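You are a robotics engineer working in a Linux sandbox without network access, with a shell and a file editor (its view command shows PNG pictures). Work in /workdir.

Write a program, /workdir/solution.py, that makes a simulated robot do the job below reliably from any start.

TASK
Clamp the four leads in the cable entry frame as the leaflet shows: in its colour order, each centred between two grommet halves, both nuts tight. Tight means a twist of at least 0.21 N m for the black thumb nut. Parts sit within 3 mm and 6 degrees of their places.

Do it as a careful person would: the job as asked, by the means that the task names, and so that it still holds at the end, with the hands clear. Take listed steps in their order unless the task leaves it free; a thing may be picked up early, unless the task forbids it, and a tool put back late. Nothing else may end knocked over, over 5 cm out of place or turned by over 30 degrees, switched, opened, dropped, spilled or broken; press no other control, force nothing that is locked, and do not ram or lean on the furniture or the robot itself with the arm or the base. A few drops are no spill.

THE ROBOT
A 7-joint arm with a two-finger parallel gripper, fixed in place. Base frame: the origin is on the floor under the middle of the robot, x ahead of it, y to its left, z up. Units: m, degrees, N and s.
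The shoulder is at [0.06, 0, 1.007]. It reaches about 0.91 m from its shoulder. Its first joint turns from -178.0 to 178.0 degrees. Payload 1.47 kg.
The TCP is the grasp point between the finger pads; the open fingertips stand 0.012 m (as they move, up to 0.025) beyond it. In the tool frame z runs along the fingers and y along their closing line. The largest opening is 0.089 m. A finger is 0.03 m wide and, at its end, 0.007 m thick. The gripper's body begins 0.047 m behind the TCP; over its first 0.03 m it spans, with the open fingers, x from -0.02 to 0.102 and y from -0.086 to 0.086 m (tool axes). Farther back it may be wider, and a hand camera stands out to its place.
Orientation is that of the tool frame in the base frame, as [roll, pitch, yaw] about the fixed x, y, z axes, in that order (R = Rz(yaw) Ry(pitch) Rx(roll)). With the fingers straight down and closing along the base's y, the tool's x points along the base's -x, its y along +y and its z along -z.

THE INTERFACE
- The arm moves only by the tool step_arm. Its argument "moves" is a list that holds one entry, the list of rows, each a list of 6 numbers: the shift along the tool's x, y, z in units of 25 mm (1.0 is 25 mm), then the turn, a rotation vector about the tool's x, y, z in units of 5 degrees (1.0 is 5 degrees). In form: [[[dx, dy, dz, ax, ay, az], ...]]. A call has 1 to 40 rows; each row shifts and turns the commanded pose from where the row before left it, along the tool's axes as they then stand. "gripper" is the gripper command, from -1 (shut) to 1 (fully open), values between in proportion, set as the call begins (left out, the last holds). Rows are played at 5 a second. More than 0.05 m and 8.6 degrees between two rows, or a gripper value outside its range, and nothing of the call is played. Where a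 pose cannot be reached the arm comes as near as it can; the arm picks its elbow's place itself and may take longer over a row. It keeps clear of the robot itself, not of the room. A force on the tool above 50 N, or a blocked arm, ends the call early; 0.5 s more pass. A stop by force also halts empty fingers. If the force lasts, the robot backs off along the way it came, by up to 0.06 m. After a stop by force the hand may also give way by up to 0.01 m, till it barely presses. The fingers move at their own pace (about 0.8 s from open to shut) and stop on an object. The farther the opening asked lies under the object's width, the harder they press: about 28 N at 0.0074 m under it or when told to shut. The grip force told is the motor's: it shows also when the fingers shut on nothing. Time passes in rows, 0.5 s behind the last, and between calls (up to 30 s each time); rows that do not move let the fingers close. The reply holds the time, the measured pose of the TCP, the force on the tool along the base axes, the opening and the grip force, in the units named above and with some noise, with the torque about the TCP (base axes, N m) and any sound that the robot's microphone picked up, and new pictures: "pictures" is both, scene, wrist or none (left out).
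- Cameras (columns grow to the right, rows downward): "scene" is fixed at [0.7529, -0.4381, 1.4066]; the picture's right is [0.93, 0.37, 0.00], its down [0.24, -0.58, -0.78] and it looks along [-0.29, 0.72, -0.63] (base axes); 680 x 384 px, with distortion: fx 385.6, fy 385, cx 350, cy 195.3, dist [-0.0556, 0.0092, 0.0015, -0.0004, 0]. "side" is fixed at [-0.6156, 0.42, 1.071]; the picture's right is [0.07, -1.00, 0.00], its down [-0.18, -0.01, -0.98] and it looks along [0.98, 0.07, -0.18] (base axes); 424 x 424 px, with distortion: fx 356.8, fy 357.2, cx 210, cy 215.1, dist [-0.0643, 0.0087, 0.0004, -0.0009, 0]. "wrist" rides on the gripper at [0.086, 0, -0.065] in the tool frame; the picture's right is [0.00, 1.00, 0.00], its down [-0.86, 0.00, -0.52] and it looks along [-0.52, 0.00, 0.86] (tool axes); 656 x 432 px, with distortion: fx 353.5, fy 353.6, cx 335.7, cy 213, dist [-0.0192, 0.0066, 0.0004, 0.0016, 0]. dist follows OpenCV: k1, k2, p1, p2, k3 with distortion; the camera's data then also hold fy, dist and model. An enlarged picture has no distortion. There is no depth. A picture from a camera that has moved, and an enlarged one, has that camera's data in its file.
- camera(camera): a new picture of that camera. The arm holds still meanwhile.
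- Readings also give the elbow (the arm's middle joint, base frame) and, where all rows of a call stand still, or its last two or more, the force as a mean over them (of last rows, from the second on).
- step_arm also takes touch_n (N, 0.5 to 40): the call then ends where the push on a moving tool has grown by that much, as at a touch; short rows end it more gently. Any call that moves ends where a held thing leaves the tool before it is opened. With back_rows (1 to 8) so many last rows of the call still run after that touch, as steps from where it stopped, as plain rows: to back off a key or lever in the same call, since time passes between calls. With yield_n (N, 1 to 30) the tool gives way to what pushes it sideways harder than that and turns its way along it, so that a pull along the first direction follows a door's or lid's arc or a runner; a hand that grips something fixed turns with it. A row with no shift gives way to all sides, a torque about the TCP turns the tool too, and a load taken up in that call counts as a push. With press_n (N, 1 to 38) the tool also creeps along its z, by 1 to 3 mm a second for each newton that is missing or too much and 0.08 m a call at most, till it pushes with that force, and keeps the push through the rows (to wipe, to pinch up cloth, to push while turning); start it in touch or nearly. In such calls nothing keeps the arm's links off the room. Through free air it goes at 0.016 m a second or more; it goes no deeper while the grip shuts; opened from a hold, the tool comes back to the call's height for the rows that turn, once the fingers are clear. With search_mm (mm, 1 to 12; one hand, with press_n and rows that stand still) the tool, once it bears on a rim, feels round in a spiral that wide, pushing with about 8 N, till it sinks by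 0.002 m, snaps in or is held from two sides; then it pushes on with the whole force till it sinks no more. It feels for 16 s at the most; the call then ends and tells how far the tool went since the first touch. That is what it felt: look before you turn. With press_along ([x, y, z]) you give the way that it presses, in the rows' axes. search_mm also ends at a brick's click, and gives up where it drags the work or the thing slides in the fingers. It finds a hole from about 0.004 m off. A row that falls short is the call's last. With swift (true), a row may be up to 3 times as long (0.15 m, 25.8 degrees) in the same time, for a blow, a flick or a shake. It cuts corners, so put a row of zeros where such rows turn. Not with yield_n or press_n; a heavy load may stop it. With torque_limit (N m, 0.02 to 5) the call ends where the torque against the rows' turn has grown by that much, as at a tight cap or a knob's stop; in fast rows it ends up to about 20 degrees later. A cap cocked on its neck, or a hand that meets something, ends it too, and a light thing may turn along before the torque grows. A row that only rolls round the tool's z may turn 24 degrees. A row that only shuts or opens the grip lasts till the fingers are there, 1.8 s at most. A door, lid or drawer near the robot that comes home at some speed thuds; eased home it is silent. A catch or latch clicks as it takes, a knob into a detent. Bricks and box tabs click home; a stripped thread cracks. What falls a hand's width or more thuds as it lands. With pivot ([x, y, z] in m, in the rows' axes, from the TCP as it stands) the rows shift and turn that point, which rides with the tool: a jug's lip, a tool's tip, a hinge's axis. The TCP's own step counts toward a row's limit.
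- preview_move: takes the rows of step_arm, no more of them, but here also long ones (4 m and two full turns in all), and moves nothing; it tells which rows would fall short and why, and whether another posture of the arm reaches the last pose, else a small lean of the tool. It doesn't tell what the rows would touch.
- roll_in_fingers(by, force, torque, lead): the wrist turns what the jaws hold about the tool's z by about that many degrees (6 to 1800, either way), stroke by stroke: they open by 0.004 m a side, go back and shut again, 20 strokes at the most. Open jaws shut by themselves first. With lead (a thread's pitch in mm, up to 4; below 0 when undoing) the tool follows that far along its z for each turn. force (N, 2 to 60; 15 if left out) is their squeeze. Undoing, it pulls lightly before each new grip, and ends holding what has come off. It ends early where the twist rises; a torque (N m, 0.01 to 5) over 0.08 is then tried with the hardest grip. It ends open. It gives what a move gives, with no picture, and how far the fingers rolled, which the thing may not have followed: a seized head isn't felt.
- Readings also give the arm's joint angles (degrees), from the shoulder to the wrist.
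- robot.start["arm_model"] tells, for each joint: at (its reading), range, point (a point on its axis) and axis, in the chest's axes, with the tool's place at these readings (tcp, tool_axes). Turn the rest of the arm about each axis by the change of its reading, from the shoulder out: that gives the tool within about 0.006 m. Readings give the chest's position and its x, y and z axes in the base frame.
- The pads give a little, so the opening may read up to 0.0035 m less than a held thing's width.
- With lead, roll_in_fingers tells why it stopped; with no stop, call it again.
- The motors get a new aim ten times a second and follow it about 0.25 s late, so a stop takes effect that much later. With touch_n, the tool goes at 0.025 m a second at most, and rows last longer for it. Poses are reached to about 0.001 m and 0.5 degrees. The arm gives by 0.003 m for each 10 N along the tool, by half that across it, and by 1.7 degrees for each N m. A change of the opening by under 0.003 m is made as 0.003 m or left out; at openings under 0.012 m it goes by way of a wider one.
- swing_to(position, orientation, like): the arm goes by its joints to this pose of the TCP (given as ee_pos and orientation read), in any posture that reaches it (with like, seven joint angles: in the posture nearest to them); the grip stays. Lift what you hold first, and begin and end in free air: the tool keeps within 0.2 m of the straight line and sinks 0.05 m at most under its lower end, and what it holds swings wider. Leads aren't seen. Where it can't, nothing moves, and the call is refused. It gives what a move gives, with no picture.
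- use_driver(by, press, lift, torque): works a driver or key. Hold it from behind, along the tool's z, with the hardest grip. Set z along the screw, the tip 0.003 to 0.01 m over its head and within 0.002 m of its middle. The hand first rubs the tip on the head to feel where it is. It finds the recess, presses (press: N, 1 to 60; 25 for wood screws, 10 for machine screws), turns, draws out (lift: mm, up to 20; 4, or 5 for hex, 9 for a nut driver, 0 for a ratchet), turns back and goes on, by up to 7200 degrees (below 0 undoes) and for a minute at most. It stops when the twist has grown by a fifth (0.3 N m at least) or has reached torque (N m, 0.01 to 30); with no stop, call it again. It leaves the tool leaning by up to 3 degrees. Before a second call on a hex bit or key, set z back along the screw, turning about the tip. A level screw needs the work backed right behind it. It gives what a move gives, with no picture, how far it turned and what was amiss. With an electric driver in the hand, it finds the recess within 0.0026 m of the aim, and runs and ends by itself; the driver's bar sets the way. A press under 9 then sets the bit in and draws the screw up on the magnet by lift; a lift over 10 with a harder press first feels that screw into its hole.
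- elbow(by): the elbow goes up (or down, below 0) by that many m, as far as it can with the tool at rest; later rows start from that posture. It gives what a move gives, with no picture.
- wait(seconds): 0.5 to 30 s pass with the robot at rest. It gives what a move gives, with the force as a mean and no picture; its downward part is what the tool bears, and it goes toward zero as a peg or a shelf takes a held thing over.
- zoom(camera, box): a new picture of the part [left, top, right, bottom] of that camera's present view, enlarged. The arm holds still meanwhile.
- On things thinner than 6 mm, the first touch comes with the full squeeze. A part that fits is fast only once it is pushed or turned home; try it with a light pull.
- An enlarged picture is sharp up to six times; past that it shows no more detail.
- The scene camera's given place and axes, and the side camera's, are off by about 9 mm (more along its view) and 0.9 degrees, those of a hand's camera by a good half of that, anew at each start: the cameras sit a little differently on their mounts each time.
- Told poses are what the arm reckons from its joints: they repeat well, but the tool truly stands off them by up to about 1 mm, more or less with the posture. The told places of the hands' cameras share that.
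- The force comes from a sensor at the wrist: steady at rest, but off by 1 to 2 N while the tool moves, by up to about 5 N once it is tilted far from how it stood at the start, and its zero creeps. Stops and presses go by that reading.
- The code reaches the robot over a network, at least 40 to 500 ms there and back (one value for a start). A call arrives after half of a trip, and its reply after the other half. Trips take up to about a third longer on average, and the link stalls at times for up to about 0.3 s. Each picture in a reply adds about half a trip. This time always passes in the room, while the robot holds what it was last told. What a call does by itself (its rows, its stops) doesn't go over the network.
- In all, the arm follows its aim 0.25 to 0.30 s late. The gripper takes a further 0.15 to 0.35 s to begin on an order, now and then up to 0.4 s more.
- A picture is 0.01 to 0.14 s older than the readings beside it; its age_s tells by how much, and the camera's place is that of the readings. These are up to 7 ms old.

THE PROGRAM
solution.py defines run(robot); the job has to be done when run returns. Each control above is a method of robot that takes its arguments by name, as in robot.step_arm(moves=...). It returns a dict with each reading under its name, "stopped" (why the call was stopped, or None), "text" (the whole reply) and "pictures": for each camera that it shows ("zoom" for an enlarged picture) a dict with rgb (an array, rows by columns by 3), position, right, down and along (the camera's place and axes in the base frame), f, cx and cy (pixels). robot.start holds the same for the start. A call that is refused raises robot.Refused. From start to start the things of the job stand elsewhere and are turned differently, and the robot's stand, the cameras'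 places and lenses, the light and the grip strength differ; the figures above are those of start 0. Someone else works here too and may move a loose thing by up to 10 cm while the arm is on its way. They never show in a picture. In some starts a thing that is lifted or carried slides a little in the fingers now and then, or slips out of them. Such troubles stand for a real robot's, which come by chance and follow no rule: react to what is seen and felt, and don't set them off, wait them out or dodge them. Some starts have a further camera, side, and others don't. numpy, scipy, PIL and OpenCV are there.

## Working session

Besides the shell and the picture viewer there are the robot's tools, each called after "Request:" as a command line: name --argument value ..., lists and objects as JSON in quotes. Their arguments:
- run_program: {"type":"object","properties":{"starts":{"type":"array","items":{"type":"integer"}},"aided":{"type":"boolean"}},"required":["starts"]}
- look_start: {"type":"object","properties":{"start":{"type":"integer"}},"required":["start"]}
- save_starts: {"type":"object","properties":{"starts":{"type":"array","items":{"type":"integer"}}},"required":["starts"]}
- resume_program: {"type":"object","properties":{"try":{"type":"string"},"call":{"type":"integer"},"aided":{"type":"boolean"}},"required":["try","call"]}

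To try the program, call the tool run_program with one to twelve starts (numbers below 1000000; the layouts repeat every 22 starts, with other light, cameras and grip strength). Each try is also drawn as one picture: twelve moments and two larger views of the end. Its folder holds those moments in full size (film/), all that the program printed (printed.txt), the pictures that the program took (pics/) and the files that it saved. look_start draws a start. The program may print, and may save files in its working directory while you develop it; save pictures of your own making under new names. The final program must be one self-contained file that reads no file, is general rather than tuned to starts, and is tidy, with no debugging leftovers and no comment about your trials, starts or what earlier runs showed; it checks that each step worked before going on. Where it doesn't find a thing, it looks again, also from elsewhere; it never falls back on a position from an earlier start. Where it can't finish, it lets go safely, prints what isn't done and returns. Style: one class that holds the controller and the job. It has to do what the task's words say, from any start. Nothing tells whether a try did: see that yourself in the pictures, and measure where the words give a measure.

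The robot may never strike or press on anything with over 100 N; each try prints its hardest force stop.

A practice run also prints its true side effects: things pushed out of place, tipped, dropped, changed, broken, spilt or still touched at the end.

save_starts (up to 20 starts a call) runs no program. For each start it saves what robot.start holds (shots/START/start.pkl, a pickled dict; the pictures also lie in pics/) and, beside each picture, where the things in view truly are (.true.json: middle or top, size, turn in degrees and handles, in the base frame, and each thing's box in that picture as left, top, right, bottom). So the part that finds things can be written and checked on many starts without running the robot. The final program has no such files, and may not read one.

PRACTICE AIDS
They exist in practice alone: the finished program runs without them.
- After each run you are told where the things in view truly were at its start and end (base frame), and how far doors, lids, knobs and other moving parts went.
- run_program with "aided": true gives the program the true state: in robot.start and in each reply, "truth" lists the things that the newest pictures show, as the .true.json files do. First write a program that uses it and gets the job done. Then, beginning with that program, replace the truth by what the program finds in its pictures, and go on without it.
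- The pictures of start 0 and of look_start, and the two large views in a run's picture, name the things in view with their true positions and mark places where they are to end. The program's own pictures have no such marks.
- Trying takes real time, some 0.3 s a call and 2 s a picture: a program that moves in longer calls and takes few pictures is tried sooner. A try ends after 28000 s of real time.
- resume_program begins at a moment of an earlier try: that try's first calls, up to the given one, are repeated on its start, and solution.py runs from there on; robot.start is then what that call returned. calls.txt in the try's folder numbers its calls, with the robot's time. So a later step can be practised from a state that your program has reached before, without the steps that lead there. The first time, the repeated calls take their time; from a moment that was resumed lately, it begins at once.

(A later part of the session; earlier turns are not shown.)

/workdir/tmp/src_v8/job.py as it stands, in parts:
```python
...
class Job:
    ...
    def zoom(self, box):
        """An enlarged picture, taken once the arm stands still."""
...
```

```bash
cd /workdir && cat > tmp/end053.py <<'E'
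import glob, cv2, numpy as np
ds=sorted(glob.glob('runs/053_start*'))
ims=[]
for d in ds:
    fs=sorted(glob.glob(d+'/pics/*'),key=lambda f:int(f.split('/')[-1].split('_')[0]))
    fs=[f for f in fs if f.endswith('.png')]
    print(d,len(fs),[f.split('/')[-1] for f in fs[-4:]], cv2.imread(d+'/film.png').shape)
    im=cv2.imread(fs[-1]); im=(255*(im/255.)**(1/1.3)).astype(np.uint8)
    im=cv2.resize(im,(525,346),interpolation=cv2.INTER_AREA)
    cv2.putText(im,d[-3:],(5,22),0,0.8,(0,0,255),2); ims.append(im)
cv2.imwrite('tmp/end053.png',np.vstack([np.hstack(ims[i:i+3]) for i in range(0,12,3)]))
E
python3 tmp/end053.py; for d in runs/053_*; do echo $d $(awk '{print $4}' $d/calls.txt | sort | uniq -c | tr '\n' ' '); done
```

```text
runs/053_start179 172 ['970_zoom.png', '981_zoom.png', '987_zoom.png', '999_zoom.png'] (1000, 1280, 3)
runs/053_start220 186 ['1203_zoom.png', '1206_zoom.png', '1209_zoom.png', '1212_zoom.png'] (1000, 1280, 3)
runs/053_start221 180 ['1073_zoom.png', '1076_zoom.png', '1079_zoom.png', '1082_zoom.png'] (1000, 1280, 3)
runs/053_start222 183 ['1065_zoom.png', '1068_zoom.png', '1071_zoom.png', '1074_zoom.png'] (1000, 1280, 3)
runs/053_start224 161 ['915_zoom.png', '918_zoom.png', '921_zoom.png', '924_zoom.png'] (1000, 1280, 3)
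runs/053_start225 152 ['806_zoom.png', '809_zoom.png', '812_zoom.png', '815_zoom.png'] (1000, 1280, 3)
runs/053_start227 175 ['1072_zoom.png', '1075_zoom.png', '1078_zoom.png', '1081_zoom.png'] (1000, 1280, 3)
runs/053_start228 165 ['965_zoom.png', '968_zoom.png', '971_zoom.png', '974_zoom.png'] (1000, 1280, 3)
runs/053_start230 192 ['1053_zoom.png', '1056_zoom.png', '1059_zoom.png', '1062_zoom.png'] (1000, 1280, 3)
runs/053_start232 151 ['759_zoom.png', '762_zoom.png', '767_zoom.png', '779_zoom.png'] (1000, 1280, 3)
runs/053_start235 156 ['850_zoom.png', '853_zoom.png', '856_zoom.png', '859_zoom.png'] (1000, 1280, 3)
runs/053_start238 160 ['936_zoom.png', '939_zoom.png', '942_zoom.png', '945_zoom.png'] (1000, 1280, 3)
runs/053_start179 7 roll_in_fingers 640 step_arm 122 swing_to 169 zoom
runs/053_start220 7 roll_in_fingers 828 step_arm 128 swing_to 183 zoom
runs/053_start221 7 roll_in_fingers 700 step_arm 132 swing_to 177 zoom
runs/053_start222 7 roll_in_fingers 690 step_arm 130 swing_to 180 zoom
runs/053_start224 7 roll_in_fingers 583 step_arm 114 swing_to 158 zoom
runs/053_start225 7 roll_in_fingers 493 step_arm 105 swing_to 149 zoom
runs/053_start227 7 roll_in_fingers 721 step_arm 117 swing_to 172 zoom
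runs/053_start228 7 roll_in_fingers 633 step_arm 110 swing_to 162 zoom
runs/053_start230 7 roll_in_fingers 659 step_arm 144 swing_to 189 zoom
runs/053_start232 7 roll_in_fingers 460 step_arm 108 swing_to 148 zoom
runs/053_start235 7 roll_in_fingers 529 step_arm 108 swing_to 153 zoom
runs/053_start238 7 roll_in_fingers 610 step_arm 108 swing_to 157 zoom
```

View /workdir/runs/053_start220/film.png

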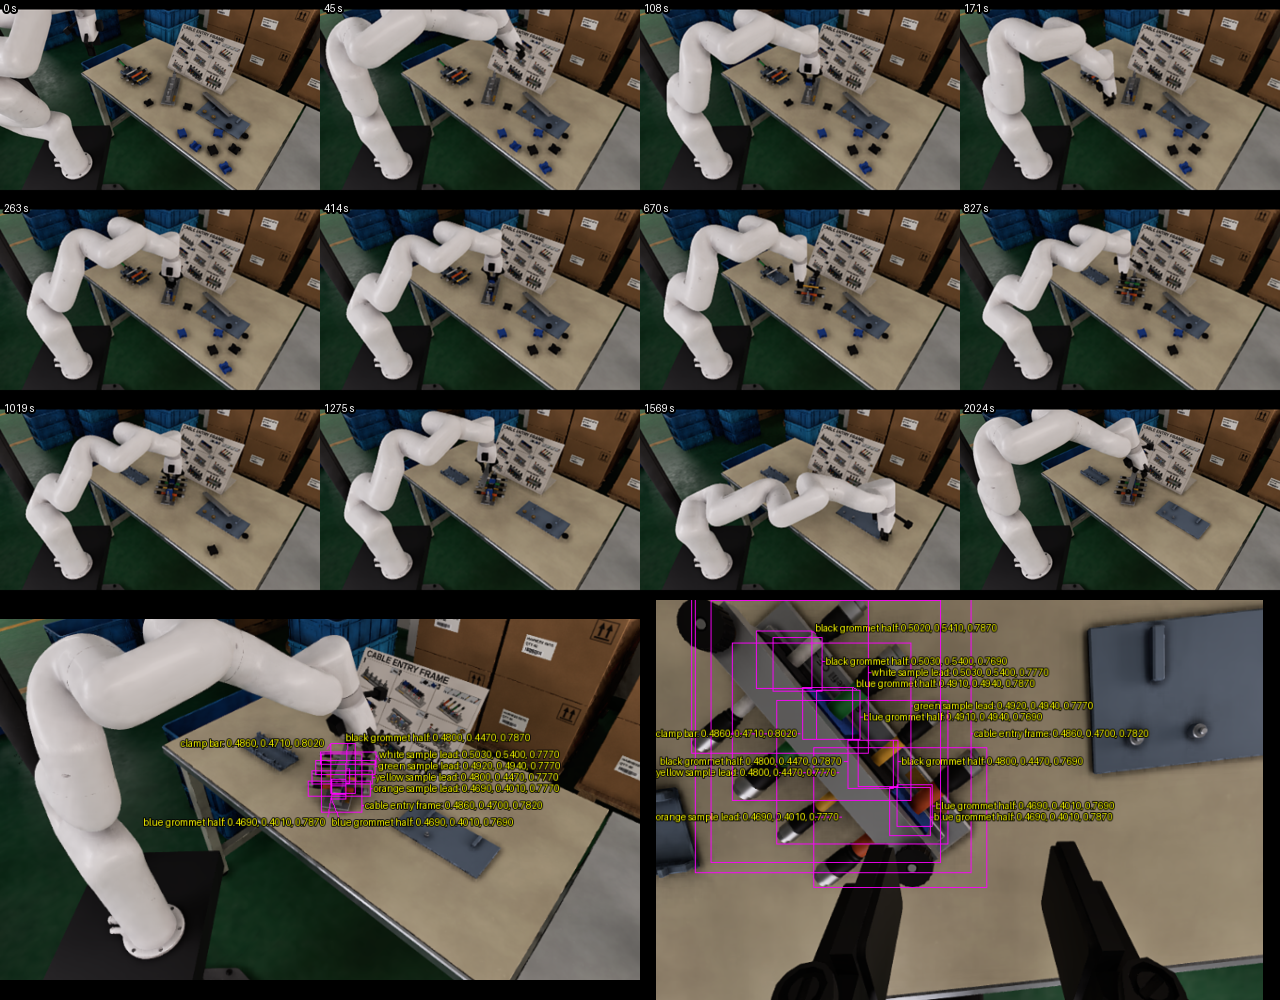

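```bash
cd /workdir && cat > tmp/end053b.py <<'E'
import glob, cv2, numpy as np
ds=sorted(glob.glob('runs/053_start*'))
ims=[]
for d in ds:
    im=cv2.imread(d+'/film.png')[600:1000,656:1264]; im=(255*(im/255.)**(1/1.3)).astype(np.uint8)
    cv2.putText(im,d[-3:],(5,390),0,0.9,(0,0,255),2); ims.append(im)
cv2.imwrite('tmp/end053b.png',np.vstack([np.hstack(ims[i:i+3]) for i in range(0,12,3)]))
E
python3 tmp/end053b.py; cat tracer.py | head -60; grep -n "    def " solution.py | sed -n 1,200p
```

```text
"""dev only: logs and overlays round the Job's methods"""
from dw import *
import dw, traceback
class Tr: pass
class Abort(Exception): pass
def install(robot, maxtrouble):
    os.makedirs('ov',exist_ok=True); log=open('log.txt','w',buffering=1); st=Tr(); st.calls=0; st.t=0; st.truth=None; st.t0=time.time(); st.troubles=0
    def say(*a): print(f'c{st.calls} t{st.t:.0f}',*a,file=log)
    class R:
        Refused=robot.Refused; start=robot.start
        def __getattr__(s,n):
            f=getattr(robot,n)
            def g(**k):
                try: o=f(**k)
                except robot.Refused as e: say('!REFUSED',n,e,k if n=='swing_to' else '',st.joints); raise
                st.calls+=1; st.t=o.get('time_s',st.t)
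                if 'ee_pos' in o: st.before,st.last=getattr(st,'last',o),o; st.joints=o['joint angles']
                if o.get('truth'): st.truth=o['truth']
                if o.get('stopped'): say(('' if 'as much as was asked' in o['stopped'] or 'torque asked' in o['stopped'] else '!')+'STOP',n,o['stopped'].replace('the force on the tool changed by as much as was asked','touch').split('; the commanded')[0][:130])
                if 'sound' in o.get('text','') or 'heard' in o.get('text',''): say('!SOUND',[l for l in o['text'].split('\n') if 'sound' in l or 'heard' in l])
                if n=='roll_in_fingers': say('roll',o.get('fingers rolled'),o.get('strokes'),o['ee_pos'],o['joint angles'][-1],o['torque'])
                return o
            return g
    def ov(tag,view,bodies,covers=()):
        cv2.imwrite(f'ov/{st.calls:04d}_{tag}.jpg',overlay(view,bodies,covers,gain=1.6),[1,90])
    def wrap(name,before=None,after=None):
        f=getattr(Job,name)
        def g(j,*a,**k):
            b=before(j,*a,**k) if before else None
            try: r=f(j,*a,**k)
            except RuntimeError as e:
                if not getattr(e,'told',0):
                    say('!TROUBLE',name,str(e).split('; the comm')[0]); e.told=1; st.troubles+=1; st.save()
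                    if st.troubles>=maxtrouble: raise Abort()
                raise
            if after: after(j,r,b,*a,**k)
            return r
        setattr(Job,name,g)
    st.say,st.ov,st.wrap=say,ov,wrap
    import hooks; hooks.add(st,dw)
    return R(),st
def save(j,f):
    d={k:v for k,v in vars(j).items() if k not in('robot','faults')}; pickle.dump(d,open(f,'wb'))
def go(robot,state=None,main=None,maxtrouble=5,maxtime=2600,maxattempt=9):
    r,st=install(robot,maxtrouble); st.maxtime=maxtime; st.maxattempt=maxattempt
    if state:
        j=Job.__new__(Job); vars(j).update(pickle.load(open(state,'rb'))); j.robot=r; st.calls=int(state.split('_')[-1][:-3]); st.last=robot.start
        j.faults=(RuntimeError,robot.Refused)
        if 'ee_pos' in robot.start: j.read({**robot.start,'stopped':None})
    else: j=Job(r); j.faults=(RuntimeError,robot.Refused)
    st.save=lambda: (save(j,f'state_{st.calls}.pk'),pickle.dump(st.meta,open('meta.pk','wb')))
    try: main(j,st) if main else j.work()
    except Abort: print('ABORT')
    except Exception as e: open('exc.txt','w').write(traceback.format_exc()); print('EXC',repr(e))
    st.save()
    print('fitted',sum(bool(t.seat) for t in j.things),'tight',j.tightened,'calls',st.calls,'t',st.t,'real %.0f cpu %.0f'%(time.time()-st.t0,time.process_time()),'troubles',st.troubles)
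def only(keep,tighten=True):
    """a main that fits only these seats"""
    def main(j,st):
        j.prepare(0); j.steps=[j.steps[i] for i in keep]; j.reviewed=True
735:    def lowered(mm, T=LEVEL):
738:    def all_round(axis, tilts, step, end=360):
926:    def discord(z):
949:    def share(tint, points):
1044:    def seat(name, x, z, entry, touch, press=0.0, lift=0.0, turn=LEVEL, play=(0, 0, 0), leeway=(2.5, 4.5)):
1158:    def __init__(self, robot):
1168:    def the(self, name):
1171:    def loose(self, name):
1174:    def lying(self, but=None):
1178:    def spares(self, but=None):
1182:    def bodies(self, but=None):
1185:    def strays(self):
1189:    def covered(self, thing, shift=0 * Z):
1194:    def forget(self, thing):
1197:    def load(self, T):
1206:    def middle(self):
1211:    def read(self, reply):
1223:    def step(self, path, rests=0, **options):
1229:    def glide(self, T, pace, rests=0, **options):
1237:    def expect(stopped):
1241:    def move(self, T, rests=0):
1245:    def settle(self, T):
1253:    def grip(self, gap):
1256:    def free(self, joints, margin):
1265:    def inward(self, T, by):
1268:    def raised(self, T):
1274:    def rise(self):
1281:    def travel(self, T):
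1297:    def carry_to(self, T):
1307:    def swing(self, T, joints, splits=2):
1323:    def zoom(self, box):
1334:    def pixels(self, T, points):
1338:    def overlooks_frame(self, T):
1345:    def picture(self, points, margin):
1354:    def frame_picture(self, *bodies):
1359:    def camera_at(self, eye, tilt):
1364:    def look_at(self, points, margin, sideways, inward):
1381:    def look_twice(self, points, margin, attempt=0):
1391:    def overhead(self, radius, turn):
1396:    def sweep(self, radius, turns):
1408:    def face_bench(self):
1423:    def see_bench(self, views):
1429:    def prepare(self, attempt):
1449:    def take_in(self, views, area, groups, anyhow=False):
1463:    def hunt(self, views, area, attempt):
1473:    def read_leaflet(self):
1485:    def survey(self, attempt):
1496:    def find(self, name):
1505:    def look_around(self, place, attempt):
1510:    def refit(self, views, thing, doubt=0):
1525:    def inspect(self, thing, attempt):
1539:    def see_frame(self, views):
1556:    def find_frame(self, views):
1565:    def set_frame(self, T):
1573:    def see_load(self, view):
1587:    def room(self, T, width, opening, bodies):
1605:    def pick_ways(self, thing, choices):
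1616:    def ending(self, thing, grip, width, targets, lift, fitting=False):
1626:    def plan(self, thing, choices, targets, lift, fitting=False):
1638:    def free_places(self, thing, attitudes):
1652:    def drags(self, thing):
1656:        def openness(shift):
1665:        def helpful(*lengths):
1676:    def pick(self, thing, way):
1680:    def take_hold(self, thing, way):
1707:    def pinch(self, grasp, middle, opening):
1727:    def release(self):
1734:    def put_down(self, target):
1745:    def put_away(self):
1756:    def shift(self, thing, choices, targets):
1764:    def lay_aside(self, thing, attitudes):
1771:    def clear_away(self, things):
1775:    def perch(self, washer):
1782:    def slide(self, thing, way, shift):
1789:    def draw_out(self, thing):
1797:    def drag(self, thing, shifts):
1817:    def lay_ready(self, thing, seat):
1823:    def insert(self, seat):
1832:        def over(height, aside=(0, 0)):
1836:        def look():
1862:    def height_over(self, seat):
1866:    def over_nut(self, nut):
1876:    def tighten(self, nut):
1899:    def seat(self, thing, seat):
1907:    def choose(self, seat):
1913:    def fill_seat(self, seat, attempt):
1936:    def topmost(self, seat):
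1941:    def uncover(self, seat):
1952:    def centre(self, lead):
1961:    def confirm(self, thing):
1970:    def gauge(self, view, lead):
1977:    def accept(self, thing):
1983:    def unfilled(self):
1986:    def seats_at(self, thing, slack=1):
1991:    def misplaced(self, parts, attempt):
2002:    def fitted(self, *roles):
2005:    def review(self, attempt):
2017:    def recover(self, attempt):
2031:    def lost(self):
2035:    def get_clear(self):
2045:    def advance(self, attempt):
2065:    def progress(self):
2068:    def work(self):
2084:    def finish(self, trouble):
```

View /workdir/tmp/end053b.png

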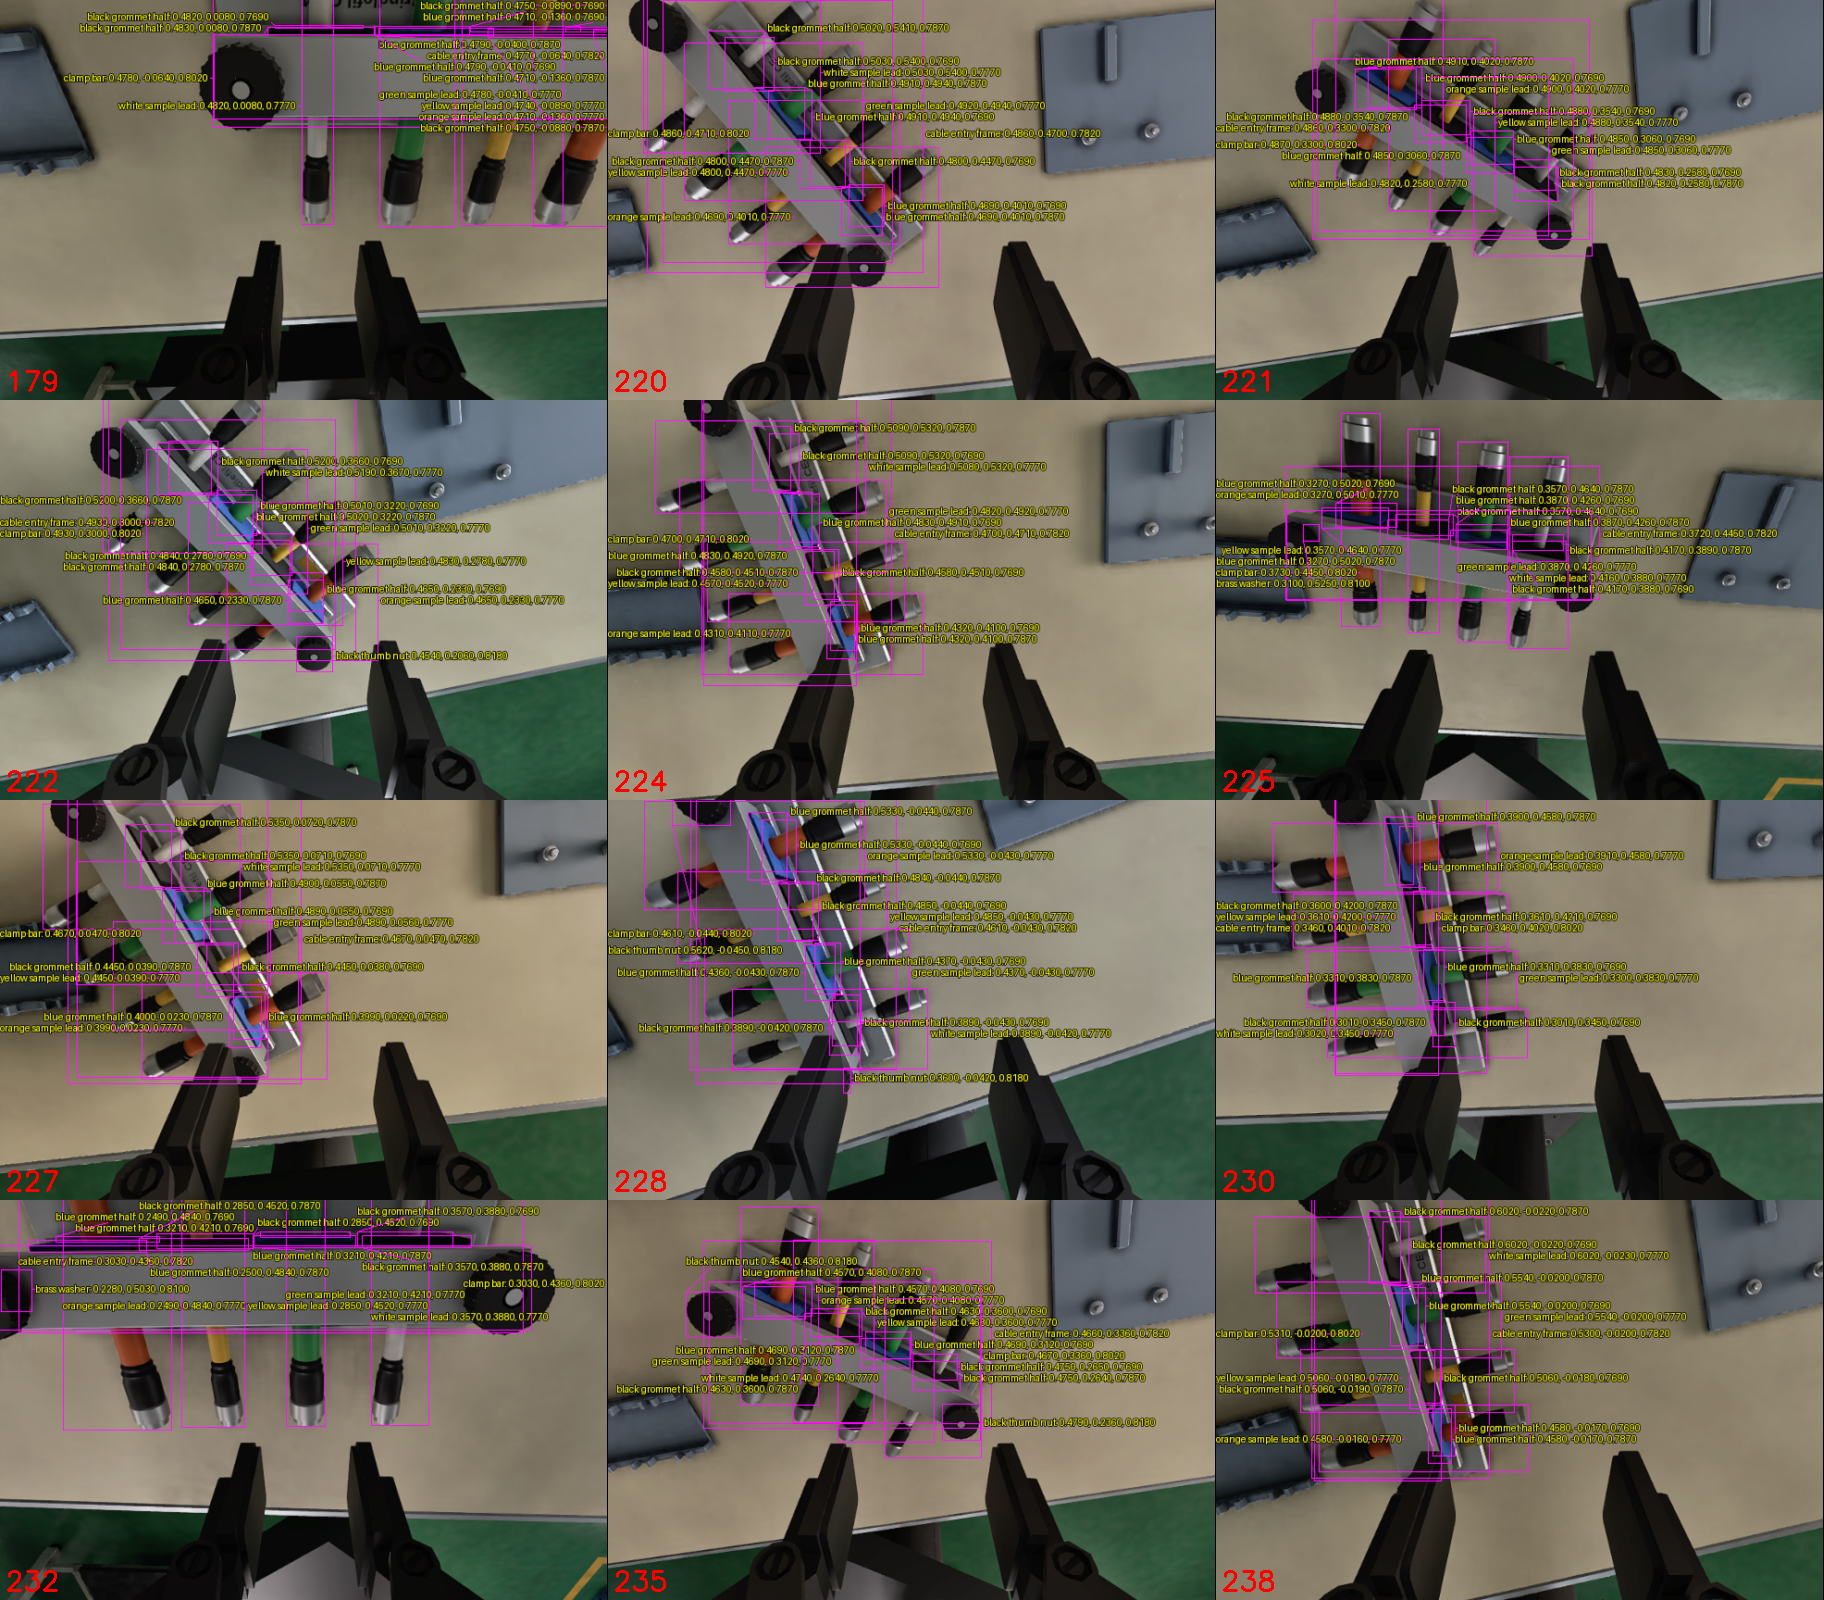

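```bash
cd /workdir && sed -n 1570,1586p solution.py; sed -n 1676,1745p solution.py; sed -n 1817,2102p solution.py
```

```text
            if thing.seat:
                thing.T = T @ thing.on_frame

    def see_load(self, view):
        """Corrects how the held thing sits in the hand, where it may have slid."""
        (form, T), = self.load(view.tool)
        axes, fits = view.tool[:3, :3], []
        for x, z in ((0, 0), (0, 4), (4, 0), (-4, 0), (0, 8)):
            U = fit([view], form, pose(axes @ (x, 0, z) * MM) @ T, (3, 0.5, 3, 1, 5, 1), (2, *FINER), axes=axes)
            fits.append((np.mean(support([view], form, U, blur=0.2)) - 0.003 * np.hypot(x, z), U))
        quality, T = max(fits, key=lambda result: result[0])
        if quality < 0.36:
            raise RuntimeError(f"the {self.held.thing.name} has shifted in the hand")
        self.held.pose = inverse(view.tool) @ T

    # ------------------------------------------------------------ planning

    def pick(self, thing, way):
        self.take_hold(thing, way)
        self.move(backed(self.tool, HOVER))

    def take_hold(self, thing, way):
        hold = way.hold
        self.tried.append(thing.T @ hold.pose)
        self.grip(way.opening)
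        self.travel(backed(thing.T @ hold.pose, HOVER))
        self.move(backed(thing.T @ hold.pose, HOVER))
        view = self.picture(carry(thing.T, thing.form.corners), 12 * MM)
        covers = nearby(covering(self.lying(but=thing), thing.name), *body(thing))
        spread = (3, 3, 0.02, 0.02, 0.02, 2) if thing.role in ("lead", "bar") else (3, 3, 0.5, 1, 1, 3)
        T = fit([view], *body(thing), spread, FINER, covers)
        if grade([view], thing.kind, T, covers) < 0.9:
            raise RuntimeError(f"the {thing.name} is not where it was")
        thing.T = lined_up(thing.role, thing.T, T)
        grasp = thing.T @ hold.pose
        self.move(backed(grasp, 14 * MM), 2)
        if hold.pinch:
            self.pinch(grasp, thing.T[:3, 3], way.opening)
        else:
            self.glide(grasp, 3 * MM, 2, touch_n=5)
            if apart(self.tool, grasp)[0] > 3.5 * MM:
                raise RuntimeError(f"the fingers met something beside the {thing.name}")
            self.grip(0)
        if not -4.5 * MM < self.gap - hold.width < 2.5 * MM:
            raise RuntimeError(f"the {thing.name} is not well in the hand")
        short = carry(inverse(grasp), self.tool[:3, 3]) * (1, 0, 1)
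        self.held = Record(thing=thing, hold=hold, pose=inverse(hold.pose @ pose(short)))

    def pinch(self, grasp, middle, opening):
        """Takes a washer that lies flat with the very ends of the pads.

        Held by the high spots of its rim it would spring out, so the hand turns till the jaws shut far enough."""
        for _ in range(10):
            self.glide(backed(grasp, 2.5 * MM), 5 * MM, touch_n=12)
            self.step([], 6, press_n=5)
            if apart(self.tool, grasp)[0] > 3.5 * MM:
                break
            if not self.grip(20.3 * MM) and self.gap < 20.3 * MM:
                self.grip(17.3 * MM)
                if self.gap < 18.6 * MM or self.squeeze < 5:
                    break
                if self.gap < 19.7 * MM:
                    return
            turn = 22.5 - np.degrees(np.arccos(np.clip(self.gap / (21 * MM), 0.95, 0.995)))
            self.glide(lifted(pose(middle) @ turned(Z, turn) @ pose(-middle) @ self.tool, 2.5 * MM), 5 * MM, touch_n=12)
            self.grip(opening)
        raise RuntimeError("the washer cannot be pinched")

    def release(self):
        """Lets go and backs off."""
        self.held.thing.T = self.tool @ self.held.pose
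        width, self.held = self.held.hold.width, None
        self.grip(width + 6 * MM)
        self.move(backed(self.tool, HOVER))

    def put_down(self, target):
        """Lays the held thing down at the target pose."""
        thing, T = self.held.thing, target @ inverse(self.held.pose)
        self.tried.append(T)
        self.carry_to(T)
        self.glide(lifted(T, 12 * MM), 10 * MM, 2, touch_n=8)
        self.glide(lifted(T, max(0, self.bench + MM - lowest([(jaws(self.gap), T)]))), 2 * MM, touch_n=4)
        self.release()
        thing.T = pose(thing.T[:3, 3], levelled(thing.T[:3, :3]))
        thing.T = lifted(thing.T, lowest([(thing.form, target)]) - lowest([body(thing)]))

    def put_away(self):
    def lay_ready(self, thing, seat):
        """Turns or moves a thing that cannot be fitted from where it lies, or moves a neighbour out of its way."""
        near = [t for t in self.spares(but=thing) if clearance(*body(thing), [body(t)]) < 15 * MM]
        if not (any(self.lay_aside(thing, axes) for axes in turnings(thing, seat)) or self.clear_away(near)):
            self.draw_out(thing)

    def insert(self, seat):
        """Takes the held thing to its seat and lets go there."""
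        thing, frame = self.held.thing, self.the("frame")
        end = self.ending(thing, inverse(self.held.pose), self.held.hold.width, alike(thing.role, frame.T @ seat.pose),
                          seat.lift + 3 * MM, fitting=True)
        if not end:
            raise RuntimeError(f"the {thing.name} cannot be fitted as it is held")
        target = inverse(frame.T) @ end.target

        def over(height, aside=(0, 0)):
            T = frame.T @ pose(np.r_[aside, 0] * MM) @ target
            return lifted(lined_up(thing.role, self.tool @ self.held.pose, T) @ inverse(self.held.pose), height)

        def look():
            view = self.frame_picture(*self.load(self.tool), (thing.form, frame.T @ target))
            self.see_load(view)
            view.covers += self.load(view.tool)
            self.see_frame([view])

        peek = (0, 35 * (thing.role == "bar") * np.sign(carry(inverse(frame.T), self.chain.shoulder)[1]))
        self.travel(frame.T @ pose(np.r_[peek, 20] * MM + seat.entry * Z) @ target @ inverse(self.held.pose))
        look()
        for asides in ([(0, 0)] * 2, [(0, 0), (0, 0), (0.5, 0), (-0.5, 0)], [(0, 0), (0, 0.6), (0, -0.6)],
                       [(1, 0), (-1, 0), (0, 1.1), (0, -1.1)]):
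            self.move(over(seat.entry + 6 * MM, peek))
            look()
            if any(peek):
                self.move(over(seat.entry + 6 * MM))
            for aside in asides:
                self.settle(over(min(self.height_over(seat), seat.entry) + 1.5 * MM, aside))
                depth = self.height_over(seat) - seat.lift + seat.press
                self.glide(lifted(self.tool, -depth), 2 * MM, touch_n=seat.touch)
                if self.height_over(seat) < seat.lift + 2.5 * MM:
                    self.release()
                    thing.T = lifted(lined_up(thing.role, thing.T, frame.T @ target), seat.lift * (thing.role == "nut"))
                    return
            self.move(over(seat.entry + 6 * MM))
        raise RuntimeError(f"the {thing.name} does not go in")

    def height_over(self, seat):
        """How high the held thing is over its seat."""
        return (self.tool @ self.held.pose)[2, 3] - (self.the("frame").T @ seat.pose)[2, 3]

    def over_nut(self, nut):
        """The pose in which to roll a nut: upright, or with the least lean that brings it within reach."""
        place = carry(self.the("frame").T, (*nut.seat.pose[:2, 3], nut.on_frame[2, 3]))
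        for lean in np.arange(0, 8, 0.5):
            axes = fingers_down(heading(place - self.chain.shoulder)) @ spin(Y, lean)
            T = pose(place - (fingertip(0.03) - 3.5 * MM) * axes[:, 2], axes)
            if posture(self.chain, lifted(T, HOVER)) is not None:
                return T
        raise RuntimeError("the nut is out of reach")

    def tighten(self, nut):
        """Rolls a nut down its stud till it is tight."""
        frame, seat = self.the("frame"), nut.seat
        self.grip(0.042)
        self.travel(lifted(self.over_nut(nut), HOVER))
        self.move(lifted(self.over_nut(nut), HOVER))
        self.see_frame([self.frame_picture(body(nut))])
        self.settle(lifted(self.over_nut(nut), 12 * MM))
        self.move(self.over_nut(nut), 2)
        for _ in range(8):
            stopped = self.read(self.robot.roll_in_fingers(by=1800, force=20, torque=NUT_TORQUE, lead=THREAD_PITCH))
            if stopped:
                break
        self.move(lifted(self.tool, HOVER))
        self.seat(nut, None)
        nut.T = frame.T @ seat.pose
        self.inspect(nut, 0)
        self.accept(nut)
        if "torque asked for" not in (stopped or "") or nut.on_frame[2, 3] > seat.pose[2, 3] + 2 * MM:
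            raise RuntimeError("the nut is not tight")

    # ------------------------------------------------------------ the steps

    def seat(self, thing, seat):
        """Notes that a thing sits at this seat, which then tells its pose, or at none."""
        frame = self.the("frame").T
        thing.seat = seat
        if seat:
            thing.on_frame, seat.doubts = seated(thing, seat, frame), 0
        self.set_frame(frame)

    def choose(self, seat):
        """The loose part for a seat: first one that lies on the frame, then one that is the right way up."""
        frame = self.the("frame")
        return min(self.find(seat.name), key=lambda t: (clearance(*body(t), [body(frame)]) > 15 * MM,
                                                        -round(t.T[2, 2] * seat.pose[2, 2]), apart(t.T, frame.T)[0]))

    def fill_seat(self, seat, attempt):
        """Takes one step towards having a part at this seat, which counts once it has been seen there."""
        frame = self.the("frame")
        thing = self.choose(seat)
        self.inspect(thing, attempt)
        if self.accept(thing):
            return
        if self.topmost(seat):
            return self.uncover(seat)
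        place = frame.T @ seat.pose
        in_the_way = [t for t in self.spares(but=thing) if under(t, [(thing.form, place)], 6 * MM)]
        if attempt < 6 and self.clear_away(in_the_way):
            return
        way = self.plan(thing, [hold for hold in holds(thing) if hold.fits], alike(thing.role, place), seat.lift, True)
        flat = thing.role == "washer" and thing.T[2, 3] < self.bench + 10 * MM
        if flat and (not way or way.hold.pinch and attempt < 8) and self.perch(thing):
            return
        if not way:
            return self.lay_ready(thing, seat)
        self.pick(thing, way)
        self.insert(seat)
        self.confirm(thing)

    def topmost(self, seat):
        """The fitted part that has to come off first to get at this seat, if any."""
        top = max((t for t in self.fitted(*PARTS) if rests_on(t.seat, seat)), key=lambda t: t.T[2, 3], default=None)
        return top and (self.topmost(top.seat) or top)

    def uncover(self, seat):
        """Takes a part off that is in the way of an empty seat, once several looks have shown it to be empty."""
        seat.doubts += 1
        if seat.doubts < 3 or self.tightened:
            raise RuntimeError(f"the {seat.name} is not seen at its seat")
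        top = self.topmost(seat)
        own = top.seat
        self.seat(top, None)
        self.inspect(top, 0)
        self.lay_ready(top, own)

    def centre(self, lead):
        """Slides a fitted lead along its groove to the middle."""
        shift = self.the("frame").T[:3, 1] * -lead.on_frame[1, 3]
        way = next(self.pick_ways(lead, [hold for hold in holds(lead) if hold.fits]), None)
        if not way:
            raise RuntimeError(f"no way to centre the {lead.name}")
        self.slide(lead, way, shift)
        self.confirm(lead)

    def confirm(self, thing):
        """Looks whether the thing that has just been let go is at its seat."""
        view = self.frame_picture(body(thing))
        self.see_frame([view])
        if self.refit([view], thing):
            if thing.role == "lead":
                self.gauge(view, thing)
            self.accept(thing)

    def gauge(self, view, lead):
        """Measures how far along its groove a lead lies, which one view tells only when the height is given."""
        frame, covers = self.the("frame").T, covering(self.lying(but=lead), lead.name)
        for seat in self.seats_at(lead, 1.6):
            lead.T = fit([view], lead.form, frame @ seated(lead, seat, frame), (0.3, 2, 0.03, 0.03, 0.03, 0.5),
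                         FINER[2:], covers, axes=frame[:3, :3])

    def accept(self, thing):
        """Notes that a thing is fitted, if it lies at an empty seat of its kind."""
        for seat in self.seats_at(thing):
            self.seat(thing, seat)
        return thing.seat is not None

    def unfilled(self):
        return [seat for seat in self.steps if not any(t.seat is seat for t in self.things)]

    def seats_at(self, thing, slack=1):
        """The empty seats of its kind at which a thing lies."""
        return [seat for seat in self.unfilled()
                if seat.name == thing.name and sits(thing, seat, self.the("frame").T, slack)]

    def misplaced(self, parts, attempt):
        """Looks over the frame and gives, one by one, those of these fitted parts that are not seen at their seats."""
        frame = self.the("frame")
        views = self.look_twice(carry(frame.T, frame.form.corners), 70 * MM, attempt)
        self.find_frame(views)
        for thing in parts:
            if self.refit(views, thing) and sits(thing, thing.seat, frame.T, 1.2):
                self.seat(thing, thing.seat)
            else:
                yield thing

    def fitted(self, *roles):
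        return [t for t in self.things if t.seat and t.role in roles]

    def review(self, attempt):
        """Finds the frame, the leads and the bare washers again, and takes back what has been disturbed.

        After several attempts the halves are looked at too. What lies under the bar is left there."""
        bare = [t for t in self.fitted("washer", "half") if not self.covered(t) and (t.role == "washer" or attempt > 2)]
        self.doubted = list(self.misplaced(self.fitted("lead") + bare, attempt))
        if self.doubted:
            self.doubted = list(self.misplaced(self.doubted, attempt + 1))
        for thing in self.doubted:
            self.seat(thing, thing.seat if self.fitted("bar") and thing.role != "washer" else None)
        self.reviewed = self.progress()

    def recover(self, attempt):
        """Gets the hand empty and clear after a step went wrong, and looks at how things lie now."""
        place = self.tool[:3, 3]
        self.get_clear()
        if not self.held:
            self.grip(OPEN)
            if self.lost():
                self.look_around(place, attempt)
            if self.lost() or attempt % 4 == 3:
                self.survey(attempt)
        self.review(attempt)
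        if self.held:
            self.put_away()

    def lost(self):
        """Whether there is a part whose place is not known."""
        return any(missing(self.things, sort) for sort in self.kinds.values() if sort.role in PARTS)

    def get_clear(self):
        """Frees the hand, unless it still holds something, and raises it."""
        with contextlib.suppress(RuntimeError):
            self.step([], 3)
        if not self.held:
            self.grip(max(self.gap + 6 * MM, 20 * MM))
        if lowest([(jaws(self.gap), self.tool), *self.load(self.tool)]) < self.bench + CRUISE - HOVER:
            self.glide(backed(self.tool, HOVER), 5 * MM, touch_n=25)
        self.rise()

    def advance(self, attempt):
        """Takes the next step of the job."""
        seats_left = self.unfilled()
        review_due = seats_left[0].name in ("bar", "nut") if seats_left else self.tightened in (0, TIGHTENINGS)
        limit = CENTRED * (1 + len(self.fitted("bar")) / 2 + max(0, attempt - 3) / 10)
        crept = [t for t in self.fitted("lead") if off_centre(t) > limit]
        if not self.steps:
            self.prepare(attempt)
        elif crept:
            self.centre(crept[0])
        elif review_due and self.reviewed != self.progress():
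            self.review(attempt)
        elif seats_left:
            self.fill_seat(seats_left[0], attempt)
        elif self.tightened < TIGHTENINGS:
            self.tighten(self.fitted("nut")[self.tightened % 2])
            self.tightened += 1
        else:
            self.done = True

    def progress(self):
        return bool(self.steps) + len(self.steps) - len(self.unfilled()) + self.tightened

    def work(self):
        """Goes through the steps till the job is done or a step has failed too often."""
        best, attempt, trouble = 0, 0, None
        while not self.done and attempt < MOST_ATTEMPTS:
            try:
                if self.steps and (trouble or attempt % 5 == 4):
                    self.recover(attempt)
                trouble = None
                self.advance(attempt)
            except self.faults as error:
                trouble = error
            attempt += 1
            if self.progress() > best:
                best, attempt, self.tried = self.progress(), 0, []
        self.finish(trouble)

    def finish(self, trouble):
        """Leaves the hand empty and clear, and prints what is not done."""
        for _ in range(6):
            with contextlib.suppress(*self.faults):
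                self.get_clear()
                if self.held:
                    self.put_away()
                    self.rise()
                break
        undone = [f"the {seat.name} at {seat.pose[0, 3] / MM:.0f} mm is not fitted" for seat in self.unfilled()]
        undone += [f"the {t.name} is not seen in its place" for t in self.doubted if t.seat and t.role == "lead"]
        undone += [f"the {t.name} is off centre" for t in self.fitted("lead") if off_centre(t) > 3 * MM]
        undone += ["the nuts are not tight"] * (self.tightened < TIGHTENINGS)
        undone += [f"gave up: {trouble or 'too many tries'}"] * (not self.done)
        print("Not done: " + "; ".join(undone) if undone else "Done.")


def run(robot):
    Job(robot).work()
```

```bash
cd /workdir && cat > tmp/end053c.py <<'E'
import glob, cv2, numpy as np
ds=sorted(glob.glob('runs/053_start*'))
ims=[]
for d in ds:
    fs=sorted(glob.glob(d+'/pics/*zoom.png'),key=lambda f:int(f.split('/')[-1].split('_')[0]))
    for f in fs[-8:]:
        im=cv2.imread(f); im=(255*(im/255.)**(1/1.5)).astype(np.uint8)
        im=cv2.resize(im,(240,158),interpolation=cv2.INTER_AREA)
        cv2.putText(im,d[-3:]+':'+f.split('/')[-1].split('_')[0],(3,14),0,0.5,(0,0,255),1); ims.append(im)
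cv2.imwrite('tmp/end053c.png',np.vstack([np.hstack(ims[i:i+8]) for i in range(0,96,8)]))
E
python3 tmp/end053c.py; ls runs/053_start220/pics | head -8; cat runs/053_start220/pics/*zoom.json 2>/dev/null | head -c 900
```

```text
000_scene.json
000_scene.png
000_side.json
000_side.png
000_wrist.json
000_wrist.png
004_zoom.json
004_zoom.png
{"position": [0.3483, 0.5039, 1.1713], "right": [0.8653, -0.5012, 0.0047], "down": [-0.5013, -0.8653, 0.0042], "along": [0.0019, -0.006, -1.0], "f": 348.4, "cx": 337.4, "cy": 215.8, "age_s": 0.027}{"position": [0.3483, 0.5039, 1.1713], "right": [0.8653, -0.5012, 0.0047], "down": [-0.5012, -0.8653, 0.0042], "along": [0.0019, -0.006, -1.0], "f": 722.4, "cx": 667.5, "cy": -20.9, "age_s": 0.033}{"position": [0.3483, 0.5039, 1.1713], "right": [0.8653, -0.5012, 0.0047], "down": [-0.5012, -0.8653, 0.0042], "along": [0.0019, -0.006, -1.0], "f": 729.7, "cx": -10.5, "cy": -22.0, "age_s": 0.029}{"position": [0.5033, 0.3735, 1.1711], "right": [0.6429, -0.766, -0.0052], "down": [-0.7659, -0.6429, 0.0036], "along": [-0.0061, 0.0016, -1.0], "f": 348.4, "cx": 337.4, "cy": 215.8, "age_s": 0.03}{"position": [0.5033, 0.3737, 1.171], "right": [0.6431, -0.7658, -0.0051], "down": [-0.7658, -0.6431, 0.0038], "
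```

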